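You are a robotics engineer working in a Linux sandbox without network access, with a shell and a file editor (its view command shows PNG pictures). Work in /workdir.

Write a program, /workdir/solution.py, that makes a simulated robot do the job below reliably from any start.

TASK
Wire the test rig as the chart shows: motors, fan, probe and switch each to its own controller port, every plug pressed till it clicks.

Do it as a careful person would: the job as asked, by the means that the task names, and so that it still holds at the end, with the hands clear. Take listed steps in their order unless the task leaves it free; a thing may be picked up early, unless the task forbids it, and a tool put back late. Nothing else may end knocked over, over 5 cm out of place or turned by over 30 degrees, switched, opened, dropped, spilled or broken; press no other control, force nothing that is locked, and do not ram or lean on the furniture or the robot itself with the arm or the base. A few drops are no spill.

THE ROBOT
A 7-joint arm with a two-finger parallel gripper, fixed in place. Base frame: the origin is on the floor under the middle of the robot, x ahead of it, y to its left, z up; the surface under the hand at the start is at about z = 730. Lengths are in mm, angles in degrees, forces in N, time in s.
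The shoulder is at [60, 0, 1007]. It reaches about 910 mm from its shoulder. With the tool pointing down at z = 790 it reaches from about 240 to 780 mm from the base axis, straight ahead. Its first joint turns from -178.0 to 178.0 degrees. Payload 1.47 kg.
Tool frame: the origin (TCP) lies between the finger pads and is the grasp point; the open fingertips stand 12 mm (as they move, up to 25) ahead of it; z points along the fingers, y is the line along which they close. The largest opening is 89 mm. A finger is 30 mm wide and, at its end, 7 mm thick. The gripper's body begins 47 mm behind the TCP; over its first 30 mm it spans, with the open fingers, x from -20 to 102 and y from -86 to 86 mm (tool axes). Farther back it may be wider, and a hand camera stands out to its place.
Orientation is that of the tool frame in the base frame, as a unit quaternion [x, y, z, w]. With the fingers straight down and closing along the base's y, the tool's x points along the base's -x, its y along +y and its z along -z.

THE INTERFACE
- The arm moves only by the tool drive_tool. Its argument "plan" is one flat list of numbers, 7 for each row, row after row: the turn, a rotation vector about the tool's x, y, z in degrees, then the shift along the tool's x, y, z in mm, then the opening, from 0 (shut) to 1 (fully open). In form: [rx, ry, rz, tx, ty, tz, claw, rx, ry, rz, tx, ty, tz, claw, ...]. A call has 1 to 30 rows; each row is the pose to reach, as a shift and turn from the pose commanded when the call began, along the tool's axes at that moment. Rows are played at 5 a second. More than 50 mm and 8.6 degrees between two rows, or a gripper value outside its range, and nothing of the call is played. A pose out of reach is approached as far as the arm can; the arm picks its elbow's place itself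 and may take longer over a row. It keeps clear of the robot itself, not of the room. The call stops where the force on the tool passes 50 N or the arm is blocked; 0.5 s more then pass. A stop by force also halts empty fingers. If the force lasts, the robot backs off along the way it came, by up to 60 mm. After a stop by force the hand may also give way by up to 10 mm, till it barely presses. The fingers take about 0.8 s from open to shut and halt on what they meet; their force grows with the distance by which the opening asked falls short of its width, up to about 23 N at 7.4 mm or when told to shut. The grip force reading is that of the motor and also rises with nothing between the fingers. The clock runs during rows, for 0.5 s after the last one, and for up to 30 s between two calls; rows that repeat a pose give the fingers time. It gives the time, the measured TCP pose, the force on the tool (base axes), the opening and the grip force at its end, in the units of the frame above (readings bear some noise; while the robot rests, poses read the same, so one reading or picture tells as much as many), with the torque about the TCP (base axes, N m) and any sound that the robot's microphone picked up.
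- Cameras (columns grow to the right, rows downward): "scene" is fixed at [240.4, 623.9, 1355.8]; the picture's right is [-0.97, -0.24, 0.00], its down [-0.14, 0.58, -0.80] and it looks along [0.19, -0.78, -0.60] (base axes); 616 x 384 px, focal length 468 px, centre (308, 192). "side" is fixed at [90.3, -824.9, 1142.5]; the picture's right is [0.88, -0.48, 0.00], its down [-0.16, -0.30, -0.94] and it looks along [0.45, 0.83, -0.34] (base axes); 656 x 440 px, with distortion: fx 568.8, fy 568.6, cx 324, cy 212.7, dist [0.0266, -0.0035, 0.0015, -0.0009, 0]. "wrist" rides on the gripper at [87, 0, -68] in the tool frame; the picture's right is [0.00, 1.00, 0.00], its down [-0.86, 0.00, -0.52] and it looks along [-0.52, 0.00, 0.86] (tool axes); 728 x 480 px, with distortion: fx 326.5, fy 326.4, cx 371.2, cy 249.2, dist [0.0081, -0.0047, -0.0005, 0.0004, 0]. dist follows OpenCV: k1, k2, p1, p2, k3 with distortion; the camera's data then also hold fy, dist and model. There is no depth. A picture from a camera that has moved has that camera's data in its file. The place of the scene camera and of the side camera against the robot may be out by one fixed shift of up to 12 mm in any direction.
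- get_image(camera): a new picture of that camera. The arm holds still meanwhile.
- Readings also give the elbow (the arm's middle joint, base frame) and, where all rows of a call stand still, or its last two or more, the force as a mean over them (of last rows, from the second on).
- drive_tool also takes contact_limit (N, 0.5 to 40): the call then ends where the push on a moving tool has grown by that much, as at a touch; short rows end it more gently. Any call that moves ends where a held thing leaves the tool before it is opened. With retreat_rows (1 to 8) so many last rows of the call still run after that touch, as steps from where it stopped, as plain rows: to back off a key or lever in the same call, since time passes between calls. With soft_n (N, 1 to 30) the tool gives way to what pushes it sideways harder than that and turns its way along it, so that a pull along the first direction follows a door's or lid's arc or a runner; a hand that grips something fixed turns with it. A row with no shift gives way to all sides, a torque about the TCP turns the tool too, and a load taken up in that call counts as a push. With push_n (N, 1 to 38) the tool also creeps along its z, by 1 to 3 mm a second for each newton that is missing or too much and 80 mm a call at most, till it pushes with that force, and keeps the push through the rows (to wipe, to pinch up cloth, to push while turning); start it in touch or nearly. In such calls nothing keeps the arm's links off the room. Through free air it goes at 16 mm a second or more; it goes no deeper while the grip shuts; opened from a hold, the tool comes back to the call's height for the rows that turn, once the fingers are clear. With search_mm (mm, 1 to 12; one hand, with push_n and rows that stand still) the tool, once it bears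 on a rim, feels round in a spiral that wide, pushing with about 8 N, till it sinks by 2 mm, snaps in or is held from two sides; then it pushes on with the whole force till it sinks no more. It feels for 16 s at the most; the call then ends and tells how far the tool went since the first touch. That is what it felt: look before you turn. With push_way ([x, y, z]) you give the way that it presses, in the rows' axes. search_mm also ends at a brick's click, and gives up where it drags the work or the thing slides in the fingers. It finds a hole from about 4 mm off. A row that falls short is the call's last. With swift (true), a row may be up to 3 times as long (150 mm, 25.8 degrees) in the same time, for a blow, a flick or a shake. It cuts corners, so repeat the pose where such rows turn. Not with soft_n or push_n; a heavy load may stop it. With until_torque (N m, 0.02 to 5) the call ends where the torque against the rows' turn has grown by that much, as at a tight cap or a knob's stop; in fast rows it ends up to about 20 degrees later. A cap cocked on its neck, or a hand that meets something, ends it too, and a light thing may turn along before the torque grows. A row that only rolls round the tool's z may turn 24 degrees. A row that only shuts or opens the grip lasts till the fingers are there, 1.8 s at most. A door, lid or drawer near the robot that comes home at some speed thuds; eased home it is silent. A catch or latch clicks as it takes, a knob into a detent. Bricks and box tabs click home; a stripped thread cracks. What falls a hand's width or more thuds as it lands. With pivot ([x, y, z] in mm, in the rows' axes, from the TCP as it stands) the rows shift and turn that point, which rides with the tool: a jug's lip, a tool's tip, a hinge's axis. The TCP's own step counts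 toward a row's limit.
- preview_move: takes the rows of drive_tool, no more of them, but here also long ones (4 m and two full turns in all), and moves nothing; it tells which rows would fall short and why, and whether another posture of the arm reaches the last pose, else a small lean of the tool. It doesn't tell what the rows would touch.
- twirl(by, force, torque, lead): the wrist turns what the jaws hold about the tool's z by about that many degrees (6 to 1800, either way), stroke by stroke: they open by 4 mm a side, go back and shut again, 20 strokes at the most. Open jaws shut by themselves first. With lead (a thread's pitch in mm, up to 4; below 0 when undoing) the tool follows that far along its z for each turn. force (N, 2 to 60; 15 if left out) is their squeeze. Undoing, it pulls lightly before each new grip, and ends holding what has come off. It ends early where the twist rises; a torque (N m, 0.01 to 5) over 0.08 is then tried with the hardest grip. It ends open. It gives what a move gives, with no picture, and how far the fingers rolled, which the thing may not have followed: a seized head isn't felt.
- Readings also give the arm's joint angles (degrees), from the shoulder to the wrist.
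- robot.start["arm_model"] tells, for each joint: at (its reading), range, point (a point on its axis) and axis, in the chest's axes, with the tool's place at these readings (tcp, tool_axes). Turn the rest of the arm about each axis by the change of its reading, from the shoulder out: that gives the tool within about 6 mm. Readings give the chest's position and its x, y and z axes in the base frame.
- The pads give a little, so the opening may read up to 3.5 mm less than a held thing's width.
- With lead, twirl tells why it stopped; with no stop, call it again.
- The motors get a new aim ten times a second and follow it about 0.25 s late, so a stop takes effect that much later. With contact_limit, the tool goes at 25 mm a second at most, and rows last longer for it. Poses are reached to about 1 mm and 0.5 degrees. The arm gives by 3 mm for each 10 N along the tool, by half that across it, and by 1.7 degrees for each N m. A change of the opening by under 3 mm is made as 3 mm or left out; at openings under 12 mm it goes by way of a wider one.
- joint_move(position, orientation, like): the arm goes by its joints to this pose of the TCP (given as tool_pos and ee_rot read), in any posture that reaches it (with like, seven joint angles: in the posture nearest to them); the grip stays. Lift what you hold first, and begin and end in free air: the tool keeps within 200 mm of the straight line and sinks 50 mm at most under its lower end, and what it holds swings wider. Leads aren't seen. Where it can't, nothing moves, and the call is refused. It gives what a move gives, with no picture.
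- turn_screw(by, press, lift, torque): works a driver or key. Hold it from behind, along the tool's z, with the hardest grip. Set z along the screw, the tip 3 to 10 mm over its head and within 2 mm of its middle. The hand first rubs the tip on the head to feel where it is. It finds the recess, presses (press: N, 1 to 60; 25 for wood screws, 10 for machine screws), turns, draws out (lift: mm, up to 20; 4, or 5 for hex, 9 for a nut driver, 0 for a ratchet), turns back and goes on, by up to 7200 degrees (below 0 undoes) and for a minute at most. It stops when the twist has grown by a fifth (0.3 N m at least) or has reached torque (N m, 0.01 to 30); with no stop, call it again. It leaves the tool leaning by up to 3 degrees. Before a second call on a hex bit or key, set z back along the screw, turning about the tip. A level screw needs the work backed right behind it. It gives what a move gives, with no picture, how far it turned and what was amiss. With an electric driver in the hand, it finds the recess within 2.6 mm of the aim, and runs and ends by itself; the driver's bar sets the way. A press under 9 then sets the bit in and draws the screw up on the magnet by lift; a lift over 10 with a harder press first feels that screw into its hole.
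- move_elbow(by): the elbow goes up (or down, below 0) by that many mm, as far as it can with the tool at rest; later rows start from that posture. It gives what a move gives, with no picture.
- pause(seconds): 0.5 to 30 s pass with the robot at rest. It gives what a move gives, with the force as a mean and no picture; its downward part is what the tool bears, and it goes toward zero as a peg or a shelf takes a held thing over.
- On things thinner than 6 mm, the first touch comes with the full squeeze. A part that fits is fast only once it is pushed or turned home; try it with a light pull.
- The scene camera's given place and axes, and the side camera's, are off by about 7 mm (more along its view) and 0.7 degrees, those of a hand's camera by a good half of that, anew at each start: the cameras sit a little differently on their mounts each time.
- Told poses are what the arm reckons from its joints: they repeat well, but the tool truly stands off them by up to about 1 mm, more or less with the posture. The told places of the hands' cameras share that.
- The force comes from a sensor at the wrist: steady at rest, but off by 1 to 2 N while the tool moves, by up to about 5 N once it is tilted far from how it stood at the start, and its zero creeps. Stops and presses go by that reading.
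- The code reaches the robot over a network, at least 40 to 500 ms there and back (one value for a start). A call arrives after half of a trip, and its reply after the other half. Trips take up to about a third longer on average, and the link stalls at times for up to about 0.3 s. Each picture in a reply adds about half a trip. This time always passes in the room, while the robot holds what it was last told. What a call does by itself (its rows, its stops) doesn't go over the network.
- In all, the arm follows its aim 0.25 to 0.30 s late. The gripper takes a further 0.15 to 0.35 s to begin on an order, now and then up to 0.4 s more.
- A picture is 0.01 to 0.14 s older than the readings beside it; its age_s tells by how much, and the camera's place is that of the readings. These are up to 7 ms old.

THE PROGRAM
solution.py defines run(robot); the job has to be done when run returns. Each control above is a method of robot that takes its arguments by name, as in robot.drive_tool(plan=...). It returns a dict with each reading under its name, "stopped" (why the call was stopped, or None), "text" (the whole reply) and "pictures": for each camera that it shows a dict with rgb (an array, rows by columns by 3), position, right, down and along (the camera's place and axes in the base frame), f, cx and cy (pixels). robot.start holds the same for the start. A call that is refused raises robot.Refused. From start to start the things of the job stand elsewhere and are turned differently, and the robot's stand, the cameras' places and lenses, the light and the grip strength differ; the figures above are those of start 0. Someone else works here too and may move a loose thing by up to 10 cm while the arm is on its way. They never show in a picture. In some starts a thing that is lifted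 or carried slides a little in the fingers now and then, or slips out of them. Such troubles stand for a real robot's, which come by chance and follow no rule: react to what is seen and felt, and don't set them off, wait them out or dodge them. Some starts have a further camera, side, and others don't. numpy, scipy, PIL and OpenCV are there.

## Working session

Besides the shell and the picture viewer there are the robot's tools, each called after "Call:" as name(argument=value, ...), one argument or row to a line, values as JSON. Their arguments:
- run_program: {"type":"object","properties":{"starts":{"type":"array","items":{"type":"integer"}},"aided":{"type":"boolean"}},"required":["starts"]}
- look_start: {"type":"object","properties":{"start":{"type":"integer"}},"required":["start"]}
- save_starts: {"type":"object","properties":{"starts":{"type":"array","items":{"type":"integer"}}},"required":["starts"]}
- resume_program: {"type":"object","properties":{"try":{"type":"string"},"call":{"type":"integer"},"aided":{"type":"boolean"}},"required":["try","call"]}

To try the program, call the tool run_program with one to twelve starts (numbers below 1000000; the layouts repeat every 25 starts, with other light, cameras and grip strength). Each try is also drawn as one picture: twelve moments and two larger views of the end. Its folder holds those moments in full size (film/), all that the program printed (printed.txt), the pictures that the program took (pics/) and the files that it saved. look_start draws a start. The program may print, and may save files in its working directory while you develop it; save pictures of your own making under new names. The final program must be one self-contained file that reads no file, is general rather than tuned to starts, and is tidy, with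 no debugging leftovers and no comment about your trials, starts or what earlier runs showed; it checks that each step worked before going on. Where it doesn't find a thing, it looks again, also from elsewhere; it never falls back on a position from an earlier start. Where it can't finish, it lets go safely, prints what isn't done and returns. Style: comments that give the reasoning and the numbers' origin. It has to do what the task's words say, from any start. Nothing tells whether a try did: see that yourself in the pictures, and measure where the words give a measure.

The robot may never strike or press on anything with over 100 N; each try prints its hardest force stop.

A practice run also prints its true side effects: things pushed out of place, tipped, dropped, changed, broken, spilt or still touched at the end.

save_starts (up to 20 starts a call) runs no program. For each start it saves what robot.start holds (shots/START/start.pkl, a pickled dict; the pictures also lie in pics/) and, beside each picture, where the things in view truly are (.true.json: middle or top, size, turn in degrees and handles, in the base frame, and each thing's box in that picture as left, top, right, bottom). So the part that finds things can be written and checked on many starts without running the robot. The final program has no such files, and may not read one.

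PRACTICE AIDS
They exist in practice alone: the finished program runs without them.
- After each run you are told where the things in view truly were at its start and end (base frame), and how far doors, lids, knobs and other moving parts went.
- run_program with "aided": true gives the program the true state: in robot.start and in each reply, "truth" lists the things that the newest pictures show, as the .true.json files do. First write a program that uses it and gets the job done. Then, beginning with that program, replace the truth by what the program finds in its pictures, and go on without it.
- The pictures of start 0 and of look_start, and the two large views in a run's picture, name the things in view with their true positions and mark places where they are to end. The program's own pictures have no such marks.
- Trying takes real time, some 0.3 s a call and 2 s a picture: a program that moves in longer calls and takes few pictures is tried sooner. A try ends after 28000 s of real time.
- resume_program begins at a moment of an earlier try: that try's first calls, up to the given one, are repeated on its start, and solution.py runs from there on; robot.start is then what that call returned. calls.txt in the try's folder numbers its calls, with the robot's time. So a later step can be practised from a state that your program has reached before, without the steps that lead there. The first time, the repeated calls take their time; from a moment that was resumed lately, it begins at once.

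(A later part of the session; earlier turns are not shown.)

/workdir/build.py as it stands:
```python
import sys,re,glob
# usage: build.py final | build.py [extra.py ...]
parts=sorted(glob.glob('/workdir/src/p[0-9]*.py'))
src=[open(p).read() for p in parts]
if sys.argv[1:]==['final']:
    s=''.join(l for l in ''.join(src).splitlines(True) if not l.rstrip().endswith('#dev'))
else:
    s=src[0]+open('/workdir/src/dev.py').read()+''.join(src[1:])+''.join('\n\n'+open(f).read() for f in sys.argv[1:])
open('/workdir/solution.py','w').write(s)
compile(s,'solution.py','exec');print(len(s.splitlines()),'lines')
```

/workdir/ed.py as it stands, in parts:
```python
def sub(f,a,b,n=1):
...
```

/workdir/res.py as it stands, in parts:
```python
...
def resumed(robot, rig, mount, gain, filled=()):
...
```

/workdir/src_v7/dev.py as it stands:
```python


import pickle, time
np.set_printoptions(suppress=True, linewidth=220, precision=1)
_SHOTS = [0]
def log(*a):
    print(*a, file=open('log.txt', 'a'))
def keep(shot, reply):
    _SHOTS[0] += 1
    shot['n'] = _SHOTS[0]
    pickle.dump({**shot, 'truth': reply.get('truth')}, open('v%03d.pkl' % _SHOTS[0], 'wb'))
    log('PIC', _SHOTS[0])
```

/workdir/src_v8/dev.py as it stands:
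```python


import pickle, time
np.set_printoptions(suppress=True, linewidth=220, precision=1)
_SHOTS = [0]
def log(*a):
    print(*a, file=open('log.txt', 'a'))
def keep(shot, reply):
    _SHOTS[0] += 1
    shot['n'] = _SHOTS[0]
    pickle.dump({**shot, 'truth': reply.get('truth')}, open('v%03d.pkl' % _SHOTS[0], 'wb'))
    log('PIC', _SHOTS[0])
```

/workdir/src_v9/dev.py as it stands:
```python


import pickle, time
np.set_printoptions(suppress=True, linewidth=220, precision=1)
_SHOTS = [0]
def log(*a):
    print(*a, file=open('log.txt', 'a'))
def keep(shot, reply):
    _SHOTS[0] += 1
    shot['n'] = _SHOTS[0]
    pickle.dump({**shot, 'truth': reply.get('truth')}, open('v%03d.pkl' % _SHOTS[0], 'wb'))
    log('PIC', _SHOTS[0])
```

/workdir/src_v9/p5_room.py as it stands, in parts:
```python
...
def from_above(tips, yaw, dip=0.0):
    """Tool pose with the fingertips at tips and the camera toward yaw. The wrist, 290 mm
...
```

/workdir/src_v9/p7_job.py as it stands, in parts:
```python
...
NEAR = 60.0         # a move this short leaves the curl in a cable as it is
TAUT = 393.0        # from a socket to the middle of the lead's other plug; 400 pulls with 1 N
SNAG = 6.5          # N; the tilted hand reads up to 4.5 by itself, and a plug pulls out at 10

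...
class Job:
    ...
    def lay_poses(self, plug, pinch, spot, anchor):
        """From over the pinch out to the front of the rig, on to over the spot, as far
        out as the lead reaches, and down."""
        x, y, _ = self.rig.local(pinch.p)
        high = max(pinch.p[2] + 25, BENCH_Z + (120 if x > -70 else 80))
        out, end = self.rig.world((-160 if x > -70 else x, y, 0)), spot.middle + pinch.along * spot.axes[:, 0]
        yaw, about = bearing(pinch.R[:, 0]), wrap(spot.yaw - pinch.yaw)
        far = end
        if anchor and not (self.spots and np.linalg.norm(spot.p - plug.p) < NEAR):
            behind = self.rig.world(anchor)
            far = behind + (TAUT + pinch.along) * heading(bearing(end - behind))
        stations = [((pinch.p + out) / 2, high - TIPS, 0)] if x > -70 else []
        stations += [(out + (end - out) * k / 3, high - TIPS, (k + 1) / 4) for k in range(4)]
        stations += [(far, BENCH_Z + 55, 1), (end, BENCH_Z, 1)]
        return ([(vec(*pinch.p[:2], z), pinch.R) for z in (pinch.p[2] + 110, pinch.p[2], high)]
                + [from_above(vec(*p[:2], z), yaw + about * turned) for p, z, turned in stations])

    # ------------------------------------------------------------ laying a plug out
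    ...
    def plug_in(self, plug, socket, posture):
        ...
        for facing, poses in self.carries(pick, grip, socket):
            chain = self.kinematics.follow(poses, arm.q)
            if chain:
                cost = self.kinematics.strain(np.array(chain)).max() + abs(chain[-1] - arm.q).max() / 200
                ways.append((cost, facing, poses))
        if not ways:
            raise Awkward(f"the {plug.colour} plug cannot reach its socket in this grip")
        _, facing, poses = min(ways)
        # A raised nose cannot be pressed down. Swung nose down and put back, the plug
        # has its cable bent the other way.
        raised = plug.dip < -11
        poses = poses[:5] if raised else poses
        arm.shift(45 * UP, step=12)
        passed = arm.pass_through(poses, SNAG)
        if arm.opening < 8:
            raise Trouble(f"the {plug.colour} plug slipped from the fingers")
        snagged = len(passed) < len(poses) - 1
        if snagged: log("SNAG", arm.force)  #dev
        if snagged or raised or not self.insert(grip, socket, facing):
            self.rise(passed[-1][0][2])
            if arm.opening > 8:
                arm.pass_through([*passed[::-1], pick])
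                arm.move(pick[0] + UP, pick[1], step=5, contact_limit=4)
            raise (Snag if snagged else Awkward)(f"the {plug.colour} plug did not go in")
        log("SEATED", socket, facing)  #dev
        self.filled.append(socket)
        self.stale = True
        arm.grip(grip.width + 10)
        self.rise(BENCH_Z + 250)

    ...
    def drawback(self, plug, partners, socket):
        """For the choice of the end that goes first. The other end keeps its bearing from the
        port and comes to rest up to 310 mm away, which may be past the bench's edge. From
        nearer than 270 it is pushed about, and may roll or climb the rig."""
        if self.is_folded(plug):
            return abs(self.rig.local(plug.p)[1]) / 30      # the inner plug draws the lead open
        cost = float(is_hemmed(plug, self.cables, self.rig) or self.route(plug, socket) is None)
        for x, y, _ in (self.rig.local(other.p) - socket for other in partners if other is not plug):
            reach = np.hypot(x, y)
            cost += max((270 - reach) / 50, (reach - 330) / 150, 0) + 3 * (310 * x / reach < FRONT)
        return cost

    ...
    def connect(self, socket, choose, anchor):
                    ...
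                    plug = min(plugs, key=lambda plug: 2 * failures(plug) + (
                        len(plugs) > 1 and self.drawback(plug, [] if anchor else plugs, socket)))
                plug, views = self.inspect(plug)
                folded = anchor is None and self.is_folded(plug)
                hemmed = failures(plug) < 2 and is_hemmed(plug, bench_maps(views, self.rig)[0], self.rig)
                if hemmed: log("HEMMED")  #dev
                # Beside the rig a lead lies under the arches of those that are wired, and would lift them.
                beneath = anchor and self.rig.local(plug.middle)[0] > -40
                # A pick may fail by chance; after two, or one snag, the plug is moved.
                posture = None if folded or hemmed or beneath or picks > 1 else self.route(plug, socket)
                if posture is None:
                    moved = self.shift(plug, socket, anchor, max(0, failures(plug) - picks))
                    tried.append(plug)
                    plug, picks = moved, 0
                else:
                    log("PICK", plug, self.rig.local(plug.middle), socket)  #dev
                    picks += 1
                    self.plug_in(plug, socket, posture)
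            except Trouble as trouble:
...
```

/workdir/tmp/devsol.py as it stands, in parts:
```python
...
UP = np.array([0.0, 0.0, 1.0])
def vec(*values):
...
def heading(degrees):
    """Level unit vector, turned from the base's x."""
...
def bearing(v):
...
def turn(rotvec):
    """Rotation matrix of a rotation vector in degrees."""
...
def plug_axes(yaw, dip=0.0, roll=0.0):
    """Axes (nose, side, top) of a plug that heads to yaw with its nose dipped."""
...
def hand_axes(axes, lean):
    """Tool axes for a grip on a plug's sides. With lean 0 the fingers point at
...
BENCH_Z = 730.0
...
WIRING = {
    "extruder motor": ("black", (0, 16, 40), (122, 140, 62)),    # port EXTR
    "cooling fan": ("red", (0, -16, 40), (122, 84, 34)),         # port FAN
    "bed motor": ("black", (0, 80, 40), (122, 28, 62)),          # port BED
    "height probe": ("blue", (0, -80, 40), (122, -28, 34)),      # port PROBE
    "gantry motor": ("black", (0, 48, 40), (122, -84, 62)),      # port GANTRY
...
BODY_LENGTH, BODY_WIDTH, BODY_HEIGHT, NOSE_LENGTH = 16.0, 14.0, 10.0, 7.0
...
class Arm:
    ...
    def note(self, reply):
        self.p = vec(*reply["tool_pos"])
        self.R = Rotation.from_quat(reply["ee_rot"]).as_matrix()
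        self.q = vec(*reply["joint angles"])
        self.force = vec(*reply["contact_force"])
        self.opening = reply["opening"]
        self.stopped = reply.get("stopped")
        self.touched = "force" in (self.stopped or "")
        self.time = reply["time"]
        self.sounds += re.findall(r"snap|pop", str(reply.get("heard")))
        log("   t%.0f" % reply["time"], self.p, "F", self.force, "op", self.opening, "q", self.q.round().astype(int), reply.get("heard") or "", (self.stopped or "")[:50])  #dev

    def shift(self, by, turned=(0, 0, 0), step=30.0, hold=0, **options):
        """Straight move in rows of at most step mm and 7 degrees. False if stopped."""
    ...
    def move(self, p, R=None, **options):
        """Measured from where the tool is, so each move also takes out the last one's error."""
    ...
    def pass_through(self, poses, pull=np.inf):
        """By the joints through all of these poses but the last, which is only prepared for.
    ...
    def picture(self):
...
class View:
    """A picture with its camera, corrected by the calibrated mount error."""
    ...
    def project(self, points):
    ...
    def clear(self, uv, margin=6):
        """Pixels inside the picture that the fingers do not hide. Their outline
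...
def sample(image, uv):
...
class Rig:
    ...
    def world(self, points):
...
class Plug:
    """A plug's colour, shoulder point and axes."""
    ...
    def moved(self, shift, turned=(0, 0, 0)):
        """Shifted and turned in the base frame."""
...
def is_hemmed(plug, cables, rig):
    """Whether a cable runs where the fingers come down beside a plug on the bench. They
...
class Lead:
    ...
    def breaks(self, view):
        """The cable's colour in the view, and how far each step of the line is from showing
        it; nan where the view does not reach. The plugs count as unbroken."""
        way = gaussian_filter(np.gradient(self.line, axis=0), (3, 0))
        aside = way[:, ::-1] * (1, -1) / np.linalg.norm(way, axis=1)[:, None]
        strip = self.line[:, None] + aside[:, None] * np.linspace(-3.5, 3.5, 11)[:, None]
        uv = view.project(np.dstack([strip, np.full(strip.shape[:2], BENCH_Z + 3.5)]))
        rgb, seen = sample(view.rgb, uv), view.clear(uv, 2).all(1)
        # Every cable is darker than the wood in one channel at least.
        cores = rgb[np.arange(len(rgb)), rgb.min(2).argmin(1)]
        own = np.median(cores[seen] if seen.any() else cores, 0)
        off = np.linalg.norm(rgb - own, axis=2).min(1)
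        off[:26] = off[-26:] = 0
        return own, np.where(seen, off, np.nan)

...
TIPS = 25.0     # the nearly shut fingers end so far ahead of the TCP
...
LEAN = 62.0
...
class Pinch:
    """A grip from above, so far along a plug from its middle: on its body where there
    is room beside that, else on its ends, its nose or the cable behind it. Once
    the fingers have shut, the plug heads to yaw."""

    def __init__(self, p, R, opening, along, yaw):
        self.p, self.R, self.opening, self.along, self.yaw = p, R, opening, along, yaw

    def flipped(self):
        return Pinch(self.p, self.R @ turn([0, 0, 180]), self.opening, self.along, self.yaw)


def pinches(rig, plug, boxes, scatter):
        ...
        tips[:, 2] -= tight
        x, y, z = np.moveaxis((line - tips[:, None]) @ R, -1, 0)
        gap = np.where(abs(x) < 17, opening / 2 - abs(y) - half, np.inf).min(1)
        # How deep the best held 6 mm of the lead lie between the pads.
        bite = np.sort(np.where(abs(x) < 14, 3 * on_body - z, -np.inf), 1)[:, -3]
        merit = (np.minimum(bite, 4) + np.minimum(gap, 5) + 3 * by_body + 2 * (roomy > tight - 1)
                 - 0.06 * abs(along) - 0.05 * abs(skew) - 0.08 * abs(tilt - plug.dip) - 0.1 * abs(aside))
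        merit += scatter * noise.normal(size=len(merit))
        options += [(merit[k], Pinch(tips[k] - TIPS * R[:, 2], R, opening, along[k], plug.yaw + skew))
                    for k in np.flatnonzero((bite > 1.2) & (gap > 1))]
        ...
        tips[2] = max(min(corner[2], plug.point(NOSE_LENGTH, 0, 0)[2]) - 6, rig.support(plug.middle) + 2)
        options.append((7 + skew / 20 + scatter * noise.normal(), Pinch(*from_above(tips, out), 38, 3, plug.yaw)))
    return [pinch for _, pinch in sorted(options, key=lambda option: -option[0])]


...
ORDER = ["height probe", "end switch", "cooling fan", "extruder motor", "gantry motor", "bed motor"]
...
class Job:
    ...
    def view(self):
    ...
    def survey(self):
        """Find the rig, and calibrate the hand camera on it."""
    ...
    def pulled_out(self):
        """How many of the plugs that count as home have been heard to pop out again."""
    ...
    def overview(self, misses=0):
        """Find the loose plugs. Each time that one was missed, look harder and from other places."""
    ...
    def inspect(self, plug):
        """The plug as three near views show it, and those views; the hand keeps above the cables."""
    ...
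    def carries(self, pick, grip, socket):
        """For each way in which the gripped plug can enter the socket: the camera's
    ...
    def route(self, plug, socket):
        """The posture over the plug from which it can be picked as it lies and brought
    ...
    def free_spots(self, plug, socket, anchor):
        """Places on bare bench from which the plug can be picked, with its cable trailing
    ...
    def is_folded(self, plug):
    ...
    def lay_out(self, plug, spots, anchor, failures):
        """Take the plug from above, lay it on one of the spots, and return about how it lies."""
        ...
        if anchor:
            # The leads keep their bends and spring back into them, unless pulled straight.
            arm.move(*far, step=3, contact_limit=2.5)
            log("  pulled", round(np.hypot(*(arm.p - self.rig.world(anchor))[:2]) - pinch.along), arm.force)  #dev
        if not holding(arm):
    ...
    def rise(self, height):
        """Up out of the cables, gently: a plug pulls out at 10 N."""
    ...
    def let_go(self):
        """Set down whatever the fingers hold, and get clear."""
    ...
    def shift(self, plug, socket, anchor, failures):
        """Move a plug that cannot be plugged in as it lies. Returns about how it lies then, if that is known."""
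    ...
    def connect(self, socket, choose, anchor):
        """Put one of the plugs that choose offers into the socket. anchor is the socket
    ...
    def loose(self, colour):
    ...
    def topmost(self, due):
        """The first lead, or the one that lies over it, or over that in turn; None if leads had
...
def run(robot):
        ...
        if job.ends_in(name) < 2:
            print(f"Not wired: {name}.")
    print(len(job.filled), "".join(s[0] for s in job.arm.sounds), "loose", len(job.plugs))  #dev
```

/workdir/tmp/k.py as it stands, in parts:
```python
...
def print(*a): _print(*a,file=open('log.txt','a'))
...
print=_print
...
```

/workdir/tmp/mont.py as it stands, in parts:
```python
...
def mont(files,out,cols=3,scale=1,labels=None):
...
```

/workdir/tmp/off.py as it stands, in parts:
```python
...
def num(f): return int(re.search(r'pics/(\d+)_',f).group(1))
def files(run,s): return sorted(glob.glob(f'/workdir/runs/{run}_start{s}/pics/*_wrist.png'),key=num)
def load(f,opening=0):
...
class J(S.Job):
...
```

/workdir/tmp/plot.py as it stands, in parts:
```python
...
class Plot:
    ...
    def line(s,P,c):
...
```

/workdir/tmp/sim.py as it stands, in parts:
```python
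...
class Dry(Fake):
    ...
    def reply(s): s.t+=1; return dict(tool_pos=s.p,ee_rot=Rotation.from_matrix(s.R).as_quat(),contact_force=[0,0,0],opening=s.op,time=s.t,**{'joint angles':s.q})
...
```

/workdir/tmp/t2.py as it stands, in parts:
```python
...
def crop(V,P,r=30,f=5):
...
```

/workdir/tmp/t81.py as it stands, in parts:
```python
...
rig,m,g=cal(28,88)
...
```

```bash
cd /workdir/tmp && python - <<'E'
from off import *
S.VERB=False
j=J('034',116)
calls=[l.split() for l in open('../runs/034_start116/calls.txt') if l[0].isdigit()]
g=[c for c in calls if c[-1]=='get_image']
print(len(g),len(j.fs))
for f,c in zip(j.fs,g):
    if 600<num(f)<730 or 970<num(f)<1020: print(num(f),c[:2],end='; ')
np.set_printoptions(precision=4)
print(); print(list(j.rig.origin),j.rig.yaw,[round(float(x),3) for x in j.mount],[round(float(x),3) for x in j.gain])
E
grep -n "class Rig" -A8 ../src/p3_rig.py; cat ../x106.py | head -30; ls px | wc -l
```

```text
309 309
602 ['543', '995.8']; 605 ['546', '1005.0']; 608 ['549', '1011.1']; 614 ['554', '1018.5']; 625 ['565', '1036.5']; 678 ['617', '1116.2']; 680 ['619', '1118.5']; 682 ['621', '1120.8']; 686 ['624', '1129.8']; 689 ['627', '1135.8']; 703 ['641', '1154.1']; 718 ['656', '1186.1']; 720 ['658', '1188.5']; 723 ['660', '1190.9']; 726 ['663', '1197.3']; 729 ['666', '1202.5']; 976 ['903', '1616.5']; 1002 ['928', '1660.6']; 1004 ['930', '1663.2']; 1006 ['932', '1666.9']; 1008 ['934', '1668.8']; 1010 ['936', '1671.5']; 1012 ['938', '1681.7']; 1014 ['940', '1683.8']; 1016 ['942', '1685.7']; 1019 ['945', '1693.9']; 
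[np.float64(446.9287680406859), np.float64(35.47277935396863), np.float64(730.0)] 0.008103834987390923 [0.684, -2.405, -5.841, -0.55, -0.185, 0.148] [0.971, 1.003, 1.027]
141:class Rig:
142-    """The rig's place: x, y, z of its origin and its yaw."""
143-
144-    def __init__(self, x, y, z, yaw):
145-        self.origin, self.yaw = vec(x, y, z), yaw
146-        self.R = turn([0, 0, self.yaw])
147-
148-    def world(self, points):
149-        return np.asarray(points, float) @ self.R.T + self.origin
CAL = [[598.1558654975901, 34.74895236391889, 730.0, 0.016331413633082957], [3.1079851996308707, 5.435994285718925, -3.074806143430729, -0.05159070175306127, 0.19486190943252785, 0.5155406044388513], [1.0166165828704834, 0.9931386113166809, 0.9906520247459412]]

def run(robot):
    W = WIRING
    job = resumed(robot, *CAL, [s for n in ORDER[:4] for s in W[n][1:]] + [W["gantry motor"][1]])
    job.arm.sounds = ["snap"] * len(job.filled)
    plug = Plug("black", job.rig.world((-60, 90, 8)), plug_axes(100))
    plug = job.inspect(plug)[0]
    print(plug, job.rig.local(plug.middle), [(p.along, p.opening) for p in job.pinches(plug, 0)])
    job.cables, job.room = bench_maps([job.look(job.rig.world(t), d, job.rig.yaw, l) for t, d, l in OVERVIEW[::2]+OVERVIEW[3:4]], job.rig)
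    _, port, dev = W["gantry motor"]
    lead = job.lead
    def led(*a):
        lead(*a); job.view()
    job.lead = led
    spot = job.shift(plug, dev, port, 0)
    plug = job.inspect(spot)[0]
    print(plug, job.rig.local(plug.middle), job.rig.local(spot.middle), spot.yaw, job.arm.sounds)
28
```

```bash
cd /workdir && cat tmp/plugx.out; ps aux | grep plugx | head -4; cat > x116.py <<'E'
CAL = [[446.93, 35.47, 730.0, 0.008], [0.684, -2.405, -5.841, -0.55, -0.185, 0.148], [0.971, 1.003, 1.027]]

def bend(job, plug, socket, dips, high, back, dwell):
    arm = job.arm
    posture = job.route(plug, socket)
    grip = job.pick(plug, socket, posture)
    pick = (arm.p, arm.R)
    yaw = bearing(arm.R[:, 2])
    poses = [(pick[0] + 45 * UP, pick[1])] + [(pick[0] + high * UP - back * d / dips[-1] * heading(yaw), hand_axes(plug_axes(yaw, d), LEAN)) for d in dips]
    arm.shift(45 * UP, step=12)
    passed = arm.pass_through(poses + poses[-1:])
    job.view(); arm.robot.get_image(camera="scene")
    while dwell > 0:
        arm.robot.pause(seconds=min(dwell, 30)); dwell -= 30
    arm.pass_through([*passed[::-1], pick])
    arm.move(pick[0] + UP, pick[1], step=5, contact_limit=4)
    job.let_go()
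    plug = job.inspect(plug)[0]
    print("after", dips, high, back, plug)
    return plug

def run(robot):
    W = WIRING
    job = resumed(robot, *CAL, [s for n in ("height probe", "end switch", "extruder motor") for s in W[n][1:]])
    job.arm.sounds = ["snap"] * len(job.filled)
    job.let_go()
    plug = job.inspect(Plug("red", vec(317, 298, 737), plug_axes(123)))[0]
    print(plug)
    port = W["cooling fan"][1]
    for args in VARIANTS:
        if plug.dip > -5: break
        try:
            plug = bend(job, plug, port, *args)
        except Trouble as t:
            print("trouble", t); job.let_go(); plug = job.inspect(plug)[0]

VARIANTS = [((30, 60, 90), 60, 0, 60), ((30, 60, 90, 115), 60, 0, 0), ((30, 60, 90, 115, 140), 50, 0, 0)]
E
python build.py res.py x116.py
```

```text
agent    14501  0.0  0.0   4320  2664 ?        S    08:26   0:00 grep plugx
2029 lines
```

Call:
resume_program(
  try="034_start116",
  call=615,
  aided=false,
)

```text
start 116: the program ran to its end; ended at 1124 s after 8 calls; force stops 0; side effects: none; picture: runs/036_start116/film.png
truly, at the start (base frame, mm): black motor lead middle [627.0, 243.0, 732.0]; motor lead plug middle [530.0, 279.0, 735.0], turned -118.0 degrees; motor lead plug middle [510.0, 240.0, 735.0], turned -118.0 degrees; red fan lead middle [241.0, -39.0, 732.0]; fan lead plug middle [221.0, 171.0, 735.0], turned -175.0 degrees; fan lead plug middle [261.0, -250.0, 735.0], turned 5.0 degrees; black motor lead middle [304.0, 92.0, 733.0]; motor lead plug middle [249.0, 295.0, 735.0], turned -167.0 degrees; motor lead plug middle [374.0, -107.0, 735.0], turned 22.0 degrees; blue probe lead middle [335.0, -21.0, 733.0]; probe lead plug middle [363.0, 188.0, 735.0], turned 172.0 degrees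; probe lead plug middle [301.0, -229.0, 735.0], turned -9.0 degrees; black motor lead middle [596.0, -195.0, 738.0]; motor lead plug middle [497.0, -178.0, 735.0], turned -58.0 degrees; motor lead plug middle [520.0, -215.0, 735.0], turned -58.0 degrees; yellow switch lead middle [316.0, -39.0, 733.0]
truly, at the end (base frame, mm): black motor lead middle [627.0, 243.0, 732.0]; motor lead plug middle [530.0, 279.0, 735.0], turned -118.0 degrees; motor lead plug middle [510.0, 240.0, 735.0], turned -118.0 degrees; red fan lead middle [303.0, 83.0, 735.0]; fan lead plug middle [326.0, 283.0, 737.0], turned -152.0 degrees; fan lead plug middle [251.0, -120.0, 735.0], turned -18.0 degrees; black motor lead middle [569.0, 83.0, 821.0]; motor lead plug middle [570.0, 175.0, 800.0], turned -90.0 degrees; motor lead plug middle [448.0, 51.0, 777.0], turned -90.0 degrees; blue probe lead middle [502.0, -28.0, 757.0]; probe lead plug middle [583.0, 0.0, 775.0], turned 76.0 degrees; probe lead plug middle [491.0, -201.0, 739.0], turned -148.0 degrees; black motor lead middle [596.0, -195.0, 738.0]; motor lead plug middle [497.0, -178.0, 735.0], turned -58.0 degrees; motor lead plug middle [520.0, -215.0, 735.0], turned -58.0 degrees; yellow switch lead middle [403.0, 95.0, 779.0]
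<red [325.4 282.5 736.9] y119 d17 r7 s0.98>
```

```bash
cd /workdir && python - <<'E'
s=open('x116.py').read()
s=s[:s.index('def run(robot)')]+'''
def spoil(job, plug, socket):
    arm = job.arm
    grip = job.pick(plug, socket, job.route(plug, socket))
    pick = (arm.p, arm.R)
    facing, poses = next(job.carries(pick, grip, socket))
    arm.shift(45 * UP, step=12)
    passed = arm.pass_through(poses)
    p, R = poses[-1]
    arm.move(p + 12 * UP, R, step=12, contact_limit=8)
    job.view(); arm.robot.get_image(camera="scene")
    arm.robot.pause(seconds=30); arm.robot.pause(seconds=25)
    job.rise(passed[-1][0][2])
    arm.pass_through([*passed[::-1], pick])
    arm.move(pick[0] + UP, pick[1], step=5, contact_limit=4)
    job.let_go()
    plug = job.inspect(plug)[0]
    print("spoilt", plug)
    return plug

def run(robot):
    W = WIRING
    job = resumed(robot, *CAL, [s for n in ("height probe", "end switch", "extruder motor") for s in W[n][1:]])
    job.arm.sounds = ["snap"] * len(job.filled)
    job.let_go()
    plug = job.inspect(Plug("red", vec(323, 288, 737), plug_axes(120)))[0]
    print(plug)
    port = W["cooling fan"][1]
    for args in VARIANTS:
        try:
            if plug.dip > -8:
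                plug = spoil(job, plug, port)
            plug = bend(job, plug, port, *args)
        except Exception as t:
            print("trouble", repr(t)); job.let_go(); plug = job.inspect(plug)[0]

VARIANTS = [((30, 60, 90), 90, 0, 0), ((30, 60, 90), 90, 0, 60), ((30, 60, 90, 115), 60, 0, 0), ((30, 60, 90, 115, 140), 50, 0, 0)]
'''
open('x116.py','w').write(s)
E
python build.py res.py x116.py; cat tmp/plugx.out; ls tmp/px | wc -l
```

```text
2050 lines
149
48
```

Call:
resume_program(
  try="034_start116",
  call=615,
  aided=false,
)

```text
start 116: the program crashed; ended at 1626 s after 238 calls; force stops 1, the hardest at 50 N; side effects: none; picture: runs/037_start116/film.png
truly, at the start (base frame, mm): black motor lead middle [627.0, 243.0, 732.0]; motor lead plug middle [530.0, 279.0, 735.0], turned -118.0 degrees; motor lead plug middle [510.0, 240.0, 735.0], turned -118.0 degrees; red fan lead middle [241.0, -39.0, 732.0]; fan lead plug middle [221.0, 171.0, 735.0], turned -175.0 degrees; fan lead plug middle [261.0, -250.0, 735.0], turned 5.0 degrees; black motor lead middle [304.0, 92.0, 733.0]; motor lead plug middle [249.0, 295.0, 735.0], turned -167.0 degrees; motor lead plug middle [374.0, -107.0, 735.0], turned 22.0 degrees; blue probe lead middle [335.0, -21.0, 733.0]; probe lead plug middle [363.0, 188.0, 735.0], turned 172.0 degrees; probe lead plug middle [301.0, -229.0, 735.0], turned -9.0 degrees; black motor lead middle [596.0, -195.0, 738.0]; motor lead plug middle [497.0, -178.0, 735.0], turned -58.0 degrees; motor lead plug middle [520.0, -215.0, 735.0], turned -58.0 degrees; yellow switch lead middle [316.0, -39.0, 733.0]
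truly, at the end (base frame, mm): black motor lead middle [627.0, 243.0, 732.0]; motor lead plug middle [530.0, 279.0, 735.0], turned -118.0 degrees; motor lead plug middle [510.0, 240.0, 735.0], turned -118.0 degrees; red fan lead middle [307.0, 267.0, 741.0]; fan lead plug middle [442.0, 361.0, 741.0], turned -172.0 degrees; fan lead plug middle [251.0, 76.0, 738.0], turned 178.0 degrees; black motor lead middle [569.0, 83.0, 821.0]; motor lead plug middle [570.0, 175.0, 800.0], turned -90.0 degrees; motor lead plug middle [448.0, 51.0, 777.0], turned -90.0 degrees; blue probe lead middle [502.0, -28.0, 757.0]; probe lead plug middle [583.0, 0.0, 775.0], turned 76.0 degrees; probe lead plug middle [491.0, -201.0, 739.0], turned -148.0 degrees; black motor lead middle [596.0, -195.0, 738.0]; motor lead plug middle [497.0, -178.0, 735.0], turned -58.0 degrees; motor lead plug middle [520.0, -215.0, 735.0], turned -58.0 degrees; yellow switch lead middle [402.0, 95.0, 779.0]
<red [325.4 282.6 737.1] y119 d16 r7 s0.97>
trouble TypeError("unsupported operand type(s) for -: 'NoneType' and 'float'")
trouble TypeError("unsupported operand type(s) for -: 'NoneType' and 'float'")
spoilt <red [323.4 283.5 736.9] y121 d11 r11 s1.00>
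after (30, 60, 90, 115) 60 0 <red [322.2 284.9 736.4] y122 d5 r13 s1.00>
spoilt <red [320.6 285.8 736.7] y124 d2 r14 s0.96>
trouble Trouble('a move was stopped (the force on the tool passed its limit at 50 N (the readings are from after the stop); the commanded pose is now the measured one)')
Traceback (most recent call last):
  File "solution.py", line 2046, in run
    plug = bend(job, plug, port, *args)
  File "solution.py", line 2003, in bend
    passed = arm.pass_through(poses + poses[-1:])
  File "solution.py", line 286, in pass_through
    self.swing(chain[0])
    ~~~~~~~~~~^^^^^^^^^^
  File "solution.py", line 275, in swing
    raise Trouble(f"a move was stopped ({self.stopped})")
<run_path>.Trouble: a move was stopped (the force on the tool passed its limit at 50 N (the readings are from after the stop); the commanded pose is now the measured one)

During handling of the above exception, another exception occurred:

Traceback (most recent call last):
  File "solution.py", line 2048, in run
    print("trouble", repr(t)); job.let_go(); plug = job.inspect(plug)[0]
                                                    ~~~~~~~~~~~^^^^^^
  File "solution.py", line 1417, in inspect
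    raise Trouble(f"the {plug.colour} plug does not show from near")
<run_path>.Trouble: the red plug does not show from near
```

```bash
cd /workdir && cat ed.py && python - <<'E'
from ed import *
sub('p5','''    the fingers have shut, the plug heads to yaw."""

    def __init__(self, p, R, opening, along, yaw):
        self.p, self.R, self.opening, self.along, self.yaw = p, R, opening, along, yaw

    def flipped(self):
        return Pinch(self.p, self.R @ turn([0, 0, 180]), self.opening, self.along, self.yaw)
''','''    the fingers have shut, the plug heads to yaw; once they stand upright, it dips by dip."""

    def __init__(self, p, R, opening, along, yaw, dip):
        self.p, self.R, self.opening, self.along, self.yaw, self.dip = p, R, opening, along, yaw, dip

    def flipped(self):
        return Pinch(self.p, self.R @ turn([0, 0, 180]), self.opening, self.along, self.yaw, self.dip)
''')
sub('p5','''Pinch(tips[k] - TIPS * R[:, 2], R, opening, along[k], plug.yaw + skew))''','''Pinch(tips[k] - TIPS * R[:, 2], R, opening, along[k], plug.yaw + skew, plug.dip - tilt))''')
sub('p5','''38, 3, plug.yaw)))''','''38, 3, plug.yaw, plug.dip)))''')
sub('p7','''            arm.move(*far, step=3, contact_limit=2.5)
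''','''            R = turn((self.pull_dip(plug) - pinch.dip) * heading(spot.yaw + 90)) @ far[1]
            arm.move(arm.p + TIPS * (arm.R[:, 2] - R[:, 2]), R, contact_limit=5)
            arm.move(far[0] + TIPS * (far[1][:, 2] - R[:, 2]), R, step=3, contact_limit=2.5)
''')
E
cat > xbend.py <<'E'
def run(robot):
    job = Job(robot); arm = job.arm
    job.survey(); job.overview()
    k = int(round((job.rig.origin[0] - 448) / 50))
    due = {0: "cooling fan", 1: "height probe", 2: "height probe", 3: "cooling fan"}[k]
    name = job.topmost([due] + [n for n in ORDER if n != due]) or due
    colour, port, socket = WIRING[name]
    job.pull_dip = lambda plug: 0
    job.connect(port, lambda _: [p for p in job.loose(colour) if not job.is_folded(p)], None)
    job.overview()
    plug = job.inspect([p for p in job.loose(colour) if not job.is_folded(p)][0])[0]
    print(name, plug)
    seq = [0, -35, None, -50, None, None] if k % 2 else [0, -50, 0, -35, None, None]
    for want in seq:
        if want is None and abs(plug.dip) < 6: continue
        job.pull_dip = lambda plug: -plug.dip if want is None else want
        job.spots = []
        try:
            spot = job.lay_out(plug, job.free_spots(plug, socket, port), port, 0)
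            was = plug
            plug = job.inspect(spot)[0]
            print("pulled at", round(job.pull_dip(was)), "->", plug)
        except Trouble as t:
            print("trouble", t); job.let_go(); job.overview()
            plug = job.inspect([p for p in job.loose(colour) if not job.is_folded(p)][0])[0]
            print(plug)
E
python build.py xbend.py
```

```text
def sub(f,a,b,n=1):
    p='/workdir/src/'+f+'.py'
    import glob; p=glob.glob('/workdir/src/'+f+'*.py')[0]
    s=open(p).read(); assert s.count(a)>=1,(f,a[:60]); assert n==0 or s.count(a)==n,(f,a[:60],s.count(a))
    open(p,'w').write(s.replace(a,b))
def between(f,a,b,new):
    import glob; p=glob.glob('/workdir/src/'+f+'*.py')[0]
    s=open(p).read(); i=s.index(a); j=s.index(b,i) if b else len(s)
    open(p,'w').write(s[:i]+new+s[j:])
2012 lines
```

Call:
run_program(
  starts=[5,10,18,20],
  aided=true,
)

```text
start 5: the program ran to its end; ended at 373 s after 200 calls; force stops 0; side effects: none; picture: runs/038_start5/film.png
truly, at the start (base frame, mm): black motor lead middle [694.0, 296.0, 732.0]; motor lead plug middle [596.0, 344.0, 735.0], turned -113.0 degrees; motor lead plug middle [579.0, 303.0, 735.0], turned -113.0 degrees; red fan lead middle [382.0, 69.0, 732.0]; fan lead plug middle [382.0, 281.0, 735.0], turned -180.0 degrees; fan lead plug middle [383.0, -142.0, 735.0], turned 0.0 degrees; black motor lead middle [451.0, -10.0, 732.0]; motor lead plug middle [417.0, 198.0, 735.0], turned -170.0 degrees; motor lead plug middle [487.0, -218.0, 735.0], turned 10.0 degrees; blue probe lead middle [510.0, 44.0, 732.0]; probe lead plug middle [504.0, 255.0, 735.0], turned -178.0 degrees; probe lead plug middle [517.0, -168.0, 735.0], turned 2.0 degrees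; black motor lead middle [679.0, -217.0, 732.0]; motor lead plug middle [600.0, -136.0, 735.0], turned -124.0 degrees; motor lead plug middle [575.0, -172.0, 735.0], turned -124.0 degrees; yellow switch lead middle [446.0, 129.0, 734.0]
truly, at the end (base frame, mm): black motor lead middle [694.0, 296.0, 732.0]; motor lead plug middle [596.0, 344.0, 735.0], turned -113.0 degrees; motor lead plug middle [579.0, 303.0, 735.0], turned -113.0 degrees; red fan lead middle [561.0, -69.0, 762.0]; fan lead plug middle [598.0, 69.0, 778.0], turned -91.0 degrees; fan lead plug middle [408.0, -166.0, 737.0], turned -70.0 degrees; black motor lead middle [452.0, -10.0, 732.0]; motor lead plug middle [417.0, 198.0, 735.0], turned -170.0 degrees; motor lead plug middle [487.0, -218.0, 735.0], turned 10.0 degrees; blue probe lead middle [510.0, 44.0, 732.0]; probe lead plug middle [504.0, 255.0, 735.0], turned -178.0 degrees; probe lead plug middle [517.0, -168.0, 735.0], turned 2.0 degrees; black motor lead middle [679.0, -217.0, 732.0]; motor lead plug middle [600.0, -136.0, 735.0], turned -124.0 degrees; motor lead plug middle [575.0, -172.0, 735.0], turned -124.0 degrees; yellow switch lead middle [446.0, 128.0, 733.0]
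cooling fan <red [ 355.8 -119.9  734.2] y-140 d1 r-1 s0.91>
pulled at 0 -> <red [ 387.9 -159.8  733.5] y-150 d-3 r0 s0.88>
pulled at -35 -> <red [ 423.  -183.2  734.8] y-145 d-0 r5 s0.87>
pulled at -50 -> <red [ 509.1 -230.3  737.4] y-121 d-11 r23 s0.81>
pulled at 11 -> <red [ 408.6 -165.3  734.9] y-160 d-2 r10 s0.94>

start 10: the program ran to its end; ended at 467 s after 232 calls; force stops 0; side effects: none; picture: runs/038_start10/film.png
truly, at the start (base frame, mm): black motor lead middle [644.0, 297.0, 732.0]; motor lead plug middle [545.0, 345.0, 735.0], turned -110.0 degrees; motor lead plug middle [529.0, 304.0, 735.0], turned -110.0 degrees; red fan lead middle [405.0, 17.0, 732.0]; fan lead plug middle [378.0, 227.0, 735.0], turned -169.0 degrees; fan lead plug middle [417.0, -194.0, 735.0], turned 2.0 degrees; black motor lead middle [368.0, 56.0, 732.0]; motor lead plug middle [363.0, 268.0, 735.0], turned -179.0 degrees; motor lead plug middle [372.0, -155.0, 735.0], turned 1.0 degrees; blue probe lead middle [453.0, 31.0, 732.0]; probe lead plug middle [456.0, 242.0, 735.0], turned 179.0 degrees; probe lead plug middle [450.0, -181.0, 735.0], turned -1.0 degrees; black motor lead middle [619.0, -220.0, 732.0]; motor lead plug middle [533.0, -147.0, 735.0], turned -119.0 degrees; motor lead plug middle [512.0, -186.0, 735.0], turned -119.0 degrees; yellow switch lead middle [421.0, 96.0, 732.0]
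truly, at the end (base frame, mm): black motor lead middle [644.0, 297.0, 732.0]; motor lead plug middle [545.0, 345.0, 735.0], turned -110.0 degrees; motor lead plug middle [529.0, 304.0, 735.0], turned -110.0 degrees; red fan lead middle [405.0, 17.0, 732.0]; fan lead plug middle [378.0, 227.0, 735.0], turned -169.0 degrees; fan lead plug middle [417.0, -194.0, 735.0], turned 2.0 degrees; black motor lead middle [368.0, 56.0, 732.0]; motor lead plug middle [363.0, 268.0, 735.0], turned -179.0 degrees; motor lead plug middle [372.0, -155.0, 735.0], turned 1.0 degrees; blue probe lead middle [460.0, -80.0, 757.0]; probe lead plug middle [359.0, -240.0, 735.0], turned -42.0 degrees; probe lead plug middle [548.0, 5.0, 778.0], turned -89.0 degrees; black motor lead middle [619.0, -220.0, 732.0]; motor lead plug middle [533.0, -147.0, 735.0], turned -119.0 degrees; motor lead plug middle [512.0, -186.0, 735.0], turned -119.0 degrees; yellow switch lead middle [421.0, 96.0, 732.0]
height probe <blue [445.8 263.5 735.5] y117 d11 r0 s0.99>
pulled at 0 -> <blue [ 363.6 -235.3  735.2] y-129 d7 r-1 s0.98>
pulled at -50 -> <blue [ 400.8 -261.6  735.8] y-120 d-9 r-1 s0.96>
pulled at 0 -> <blue [ 361.  -238.8  734.4] y-132 d-1 r-0 s0.97>
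pulled at -35 -> <blue [ 401.5 -261.6  735.8] y-121 d-9 r-1 s0.96>
pulled at 9 -> <blue [ 359.5 -240.5  734.3] y-132 d-3 r-1 s0.96>

start 18: the program ran to its end; ended at 353 s after 202 calls; force stops 0; side effects: none; picture: runs/038_start18/film.png
truly, at the start (base frame, mm): black motor lead middle [736.0, 265.0, 732.0]; motor lead plug middle [626.0, 295.0, 735.0], turned -94.0 degrees; motor lead plug middle [623.0, 251.0, 735.0], turned -94.0 degrees; red fan lead middle [393.0, 6.0, 732.0]; fan lead plug middle [388.0, 218.0, 735.0], turned -179.0 degrees; fan lead plug middle [398.0, -205.0, 735.0], turned 1.0 degrees; black motor lead middle [437.0, -37.0, 732.0]; motor lead plug middle [410.0, 172.0, 735.0], turned -173.0 degrees; motor lead plug middle [464.0, -247.0, 735.0], turned 7.0 degrees; blue probe lead middle [507.0, -43.0, 732.0]; probe lead plug middle [505.0, 169.0, 735.0], turned -179.0 degrees; probe lead plug middle [510.0, -254.0, 735.0], turned 1.0 degrees; black motor lead middle [760.0, -261.0, 732.0]; motor lead plug middle [654.0, -220.0, 735.0], turned -100.0 degrees; motor lead plug middle [647.0, -263.0, 735.0], turned -100.0 degrees; yellow switch lead middle [450.0, 66.0, 732.0]
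truly, at the end (base frame, mm): black motor lead middle [736.0, 265.0, 732.0]; motor lead plug middle [626.0, 295.0, 735.0], turned -94.0 degrees; motor lead plug middle [623.0, 251.0, 735.0], turned -94.0 degrees; red fan lead middle [502.0, 133.0, 763.0]; fan lead plug middle [363.0, 265.0, 735.0], turned -154.0 degrees; fan lead plug middle [598.0, 20.0, 778.0], turned -90.0 degrees; black motor lead middle [438.0, -37.0, 732.0]; motor lead plug middle [417.0, 174.0, 735.0], turned -177.0 degrees; motor lead plug middle [464.0, -247.0, 735.0], turned 7.0 degrees; blue probe lead middle [507.0, -43.0, 732.0]; probe lead plug middle [505.0, 169.0, 735.0], turned -179.0 degrees; probe lead plug middle [510.0, -254.0, 735.0], turned 1.0 degrees; black motor lead middle [760.0, -261.0, 732.0]; motor lead plug middle [654.0, -220.0, 735.0], turned -100.0 degrees; motor lead plug middle [647.0, -263.0, 735.0], turned -100.0 degrees; yellow switch lead middle [450.0, 66.0, 732.0]
cooling fan <red [360.7 207.9 735.6] y139 d2 r4 s0.96>
pulled at 0 -> <red [468.4 281.5 735.3] y128 d4 r2 s0.99>
pulled at -35 -> <red [369.3 267.6 735.4] y125 d1 r1 s1.00>
pulled at -50 -> <red [465.8 282.1 734.6] y114 d-11 r1 s0.96>
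pulled at 11 -> <red [363.2 265.3 734.1] y115 d1 r2 s1.00>

start 20: the program ran to its end; ended at 498 s after 254 calls; force stops 0; side effects: none; picture: runs/038_start20/film.png
truly, at the start (base frame, mm): black motor lead middle [597.0, 275.0, 732.0]; motor lead plug middle [485.0, 290.0, 735.0], turned -86.0 degrees; motor lead plug middle [487.0, 246.0, 735.0], turned -86.0 degrees; red fan lead middle [237.0, 43.0, 732.0]; fan lead plug middle [226.0, 255.0, 735.0], turned -177.0 degrees; fan lead plug middle [248.0, -168.0, 735.0], turned 3.0 degrees; black motor lead middle [289.0, -3.0, 732.0]; motor lead plug middle [285.0, 208.0, 735.0], turned -179.0 degrees; motor lead plug middle [293.0, -215.0, 735.0], turned 1.0 degrees; blue probe lead middle [372.0, 7.0, 732.0]; probe lead plug middle [356.0, 217.0, 735.0], turned -176.0 degrees; probe lead plug middle [388.0, -204.0, 735.0], turned 4.0 degrees; black motor lead middle [580.0, -230.0, 732.0]; motor lead plug middle [470.0, -205.0, 735.0], turned -92.0 degrees; motor lead plug middle [469.0, -249.0, 735.0], turned -92.0 degrees; yellow switch lead middle [311.0, 53.0, 732.0]
truly, at the end (base frame, mm): black motor lead middle [597.0, 275.0, 732.0]; motor lead plug middle [485.0, 290.0, 735.0], turned -86.0 degrees; motor lead plug middle [487.0, 246.0, 735.0], turned -86.0 degrees; red fan lead middle [371.0, -75.0, 754.0]; fan lead plug middle [322.0, -259.0, 736.0], turned -24.0 degrees; fan lead plug middle [447.0, 19.0, 778.0], turned -88.0 degrees; black motor lead middle [289.0, -3.0, 732.0]; motor lead plug middle [285.0, 208.0, 735.0], turned -179.0 degrees; motor lead plug middle [293.0, -215.0, 735.0], turned 1.0 degrees; blue probe lead middle [372.0, 7.0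, 732.0]; probe lead plug middle [356.0, 217.0, 735.0], turned -176.0 degrees; probe lead plug middle [388.0, -204.0, 735.0], turned 4.0 degrees; black motor lead middle [580.0, -230.0, 732.0]; motor lead plug middle [470.0, -205.0, 735.0], turned -92.0 degrees; motor lead plug middle [469.0, -249.0, 735.0], turned -92.0 degrees; yellow switch lead middle [311.0, 53.0, 732.0]
cooling fan <red [216.9 151.7 734.1] y169 d1 r1 s0.94>
pulled at 0 -> <red [230.3 256.2 734.8] y139 d8 r1 s0.93>
pulled at -50 -> <red [257.2 279.8 734.2] y128 d-4 r1 s0.93>
pulled at 0 -> <red [ 244.1 -211.7  733.6] y-128 d-1 r-1 s0.85>
pulled at -35 -> <red [ 323.  -258.9  735.2] y-114 d-5 r3 s0.84>
```

```bash
cd /workdir && cp src_v9/p5_room.py src/ && cp src_v9/p7_job.py src/ && python - <<'E'
from ed import *
sub('p7','''SNAG = 6.5 ''','''RAISED = -11.0      # dip; a plug whose nose stands up more cannot be pressed flat in the fingers
SNAG = 6.5 ''')
sub('p7','''        far = end
        if anchor and not (self.spots and np.linalg.norm(spot.p - plug.p) < NEAR):
            behind = self.rig.world(anchor)
            far = behind + (TAUT + pinch.along) * heading(bearing(end - behind))
        stations = [((pinch.p + out) / 2, high - TIPS, 0)] if x > -70 else []
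        stations += [(out + (end - out) * k / 3, high - TIPS, (k + 1) / 4) for k in range(4)]
        stations += [(far, BENCH_Z + 55, 1), (end, BENCH_Z, 1)]
        return ([(vec(*pinch.p[:2], z), pinch.R) for z in (pinch.p[2] + 110, pinch.p[2], high)]
                + [from_above(vec(*p[:2], z), yaw + about * turned) for p, z, turned in stations])
''','''        far, tilt = end, 0
        if anchor and (plug.dip < RAISED or not (self.spots and np.linalg.norm(spot.p - plug.p) < NEAR)):
            behind = self.rig.world(anchor)
            far = behind + (TAUT + pinch.along) * heading(bearing(end - behind))
            # Pulled with its nose down, a plug loses the bend in its cable that holds the nose up.
            tilt = 25 * np.cos(np.radians(yaw - pinch.yaw)) * (plug.dip < RAISED)
        stations = [((pinch.p + out) / 2, high - TIPS, 0, 0)] if x > -70 else []
        stations += [(out + (end - out) * k / 3, high - TIPS, (k + 1) / 4, tilt * k / 3) for k in range(4)]
        stations += [(far, BENCH_Z + 55, 1, tilt), (end, BENCH_Z, 1, 0)]
        return ([(vec(*pinch.p[:2], z), pinch.R) for z in (pinch.p[2] + 110, pinch.p[2], high)]
                + [from_above(vec(*p[:2], z), yaw + about * turned, dip) for p, z, turned, dip in stations])
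''')
sub('p7','''        # A raised nose cannot be pressed down. Swung nose down and put back, the plug
        # has its cable bent the other way.
        raised = plug.dip < -11
''','''        # A raised nose would miss the mouth. Swung nose down and put back, the plug
        # may have its cable bent the other way; the next look chooses between the two ends afresh.
        raised = plug.dip < RAISED
''')
sub('p7','''            raise (Snag if snagged else Awkward)(f"the''','''            raise (Snag if snagged else Trouble if raised else Awkward)(f"the''')
sub('p7','''                # A pick may fail by chance; after two, or one snag, the plug is moved.
                posture = None if folded or hemmed or beneath or picks > 1 else self.route(plug, socket)
''','''                raised = anchor and plug.dip < RAISED
                # A pick may fail by chance; after two, or one snag, the plug is moved.
                posture = None if folded or hemmed or beneath or raised or picks > 1 else self.route(plug, socket)
''')
sub('p7','''        cost = float(is_hemmed(plug, self.cables, self.rig) or self.route(plug, socket) is None)
''','''        cost = (is_hemmed(plug, self.cables, self.rig) or self.route(plug, socket) is None) + 3.0 * (plug.dip < RAISED)
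''')
E
cd tmp && cat > plugy.py <<'E'
from off import *
import pickle
from scipy.ndimage import label, gaussian_filter
from scipy.spatial.distance import cdist
from itertools import permutations
from mont import mont
S.VERB=False
D=pickle.load(open('plugx.pkl','rb'))
def offs(self,view,z):
    way = gaussian_filter(np.gradient(self.line, axis=0), (3, 0))
    aside = way[:, ::-1] * (1, -1) / np.linalg.norm(way, axis=1)[:, None]
    strip = self.line[:, None] + aside[:, None] * np.linspace(-3.5, 3.5, 11)[:, None]
    uv = view.project(np.dstack([strip, np.full(strip.shape[:2], S.BENCH_Z + z)]))
    return S.sample(view.rgb, uv), view.clear(uv, 2).all(1)
ims=[];lab=[];seen=set()
for d in D:
    views=None
    for a,b in permutations(d['leads'],2):
        for end,pl in enumerate(a.plugs):
            steps=np.arange(0,24) if end==0 else np.arange(len(a.line)-24,len(a.line))
            dist=cdist(a.line[steps],b.line)
            if dist.min()>7: continue
            key=(int(d['s'])%25,a.colour,b.colour,round(pl.p[0]/6),round(pl.p[1]/6),d['s'])
            if key in seen: continue
            seen.add(key)
            views=views or [S.View(load(f),d['mount'],d['gain']) for f in files(d['run'],d['s']) if num(f) in d['nums']]
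            j=np.flatnonzero((dist<max(4.5,dist.min()+0.5)).any(0))
            lo=[];bo=[]
            for v in views:
                own,off=b.breaks(v)
                rgb,sn=offs(b,v,12)
                hi=np.linalg.norm(rgb-own,axis=2).min(1)
                if np.isfinite(off[j]).all() and sn[j].all():
                    w=np.linalg.norm(own-np.percentile(v.rgb.reshape(-1,3),99,axis=0)) 
                    lo.append(off[j].max()); bo.append(np.minimum(off,hi)[j].max())
            v=min(views,key=lambda v:np.linalg.norm(v.position-pl.middle)+1e4*(not v.clear(v.project(pl.middle))))
            u,w=v.project(pl.middle).astype(int)
            ims.append(np.array(Image.fromarray(v.picture['rgb']).crop((u-30,w-30,u+30,w+30)).resize((170,170),Image.LANCZOS)))
            lab.append(f"{len(ims)} {d['s']} {a.colour[:3]}/{b.colour[:3]} d{dist.min():.0f}\nlo{np.mean(lo):.0f} both{np.mean(bo):.0f}\nz{pl.middle[2]-730:.0f} dip{pl.dip:.0f} j{j.min()}")
print(len(ims))
mont(ims[:63],'a.png',cols=9,labels=lab)
E
python plugy.py
```

```text
10
```

View /workdir/tmp/a.png

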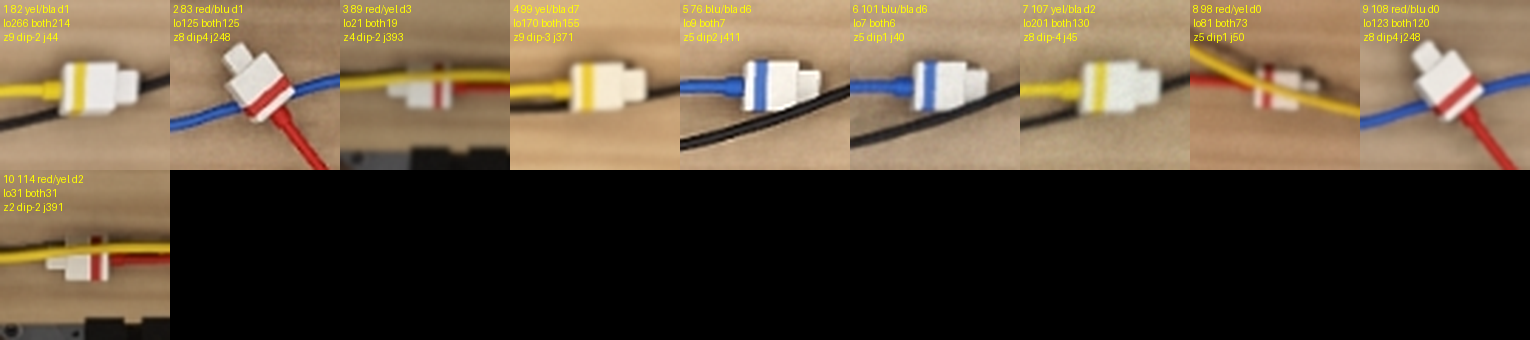

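```bash
cd /workdir && cp tmp/devsol.py tmp/oldsol.py && python - <<'E'
from ed import *
sub('p4','''        it; nan where the view does not reach. The plugs count as unbroken."""''','''        it; nan where the view does not reach."""''')
sub('p4','''        off[:26] = off[-26:] = 0
''','''        # A plug on a cable is lifted by 3.5 mm and counts as unbroken. One that lies flat is under any
        # cable that crosses it, and counts as broken by as much as white differs from a cable's colour.
        for plug, end in zip(self.plugs, (off, off[::-1])):
            end[:20], end[20:26] = 150 * (plug.middle[2] < BENCH_Z + BODY_HEIGHT / 2 + 1.75), 0
''')
sub('p2','''        self.sounds += re.findall(r"snap|pop", str(reply.get("heard")))
''','''        self.listen(reply)

    def listen(self, reply):
        """A plug snaps as it latches and pops as it comes out."""
        self.sounds += re.findall(r"snap|pop", str(reply.get("heard")))
''')
sub('p7','''            print(f"Not wired: {name}.")
''','''            print(f"Not wired: {name}.")
    if job.pulled_out():
        print("Not fast: a plug was heard to come out of its latch, but no socket shows empty.")
''')
E
grep -n "def picture" -A7 src/p2_arm.py
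```

```text
191:    def picture(self):
192-        reply = self.robot.get_image(camera="wrist")
193-        shot = {**reply["pictures"]["wrist"], "tcp": self.p, "tool": self.R, "opening": self.opening}
194-        keep(shot, reply)  #dev
195-        return shot
```

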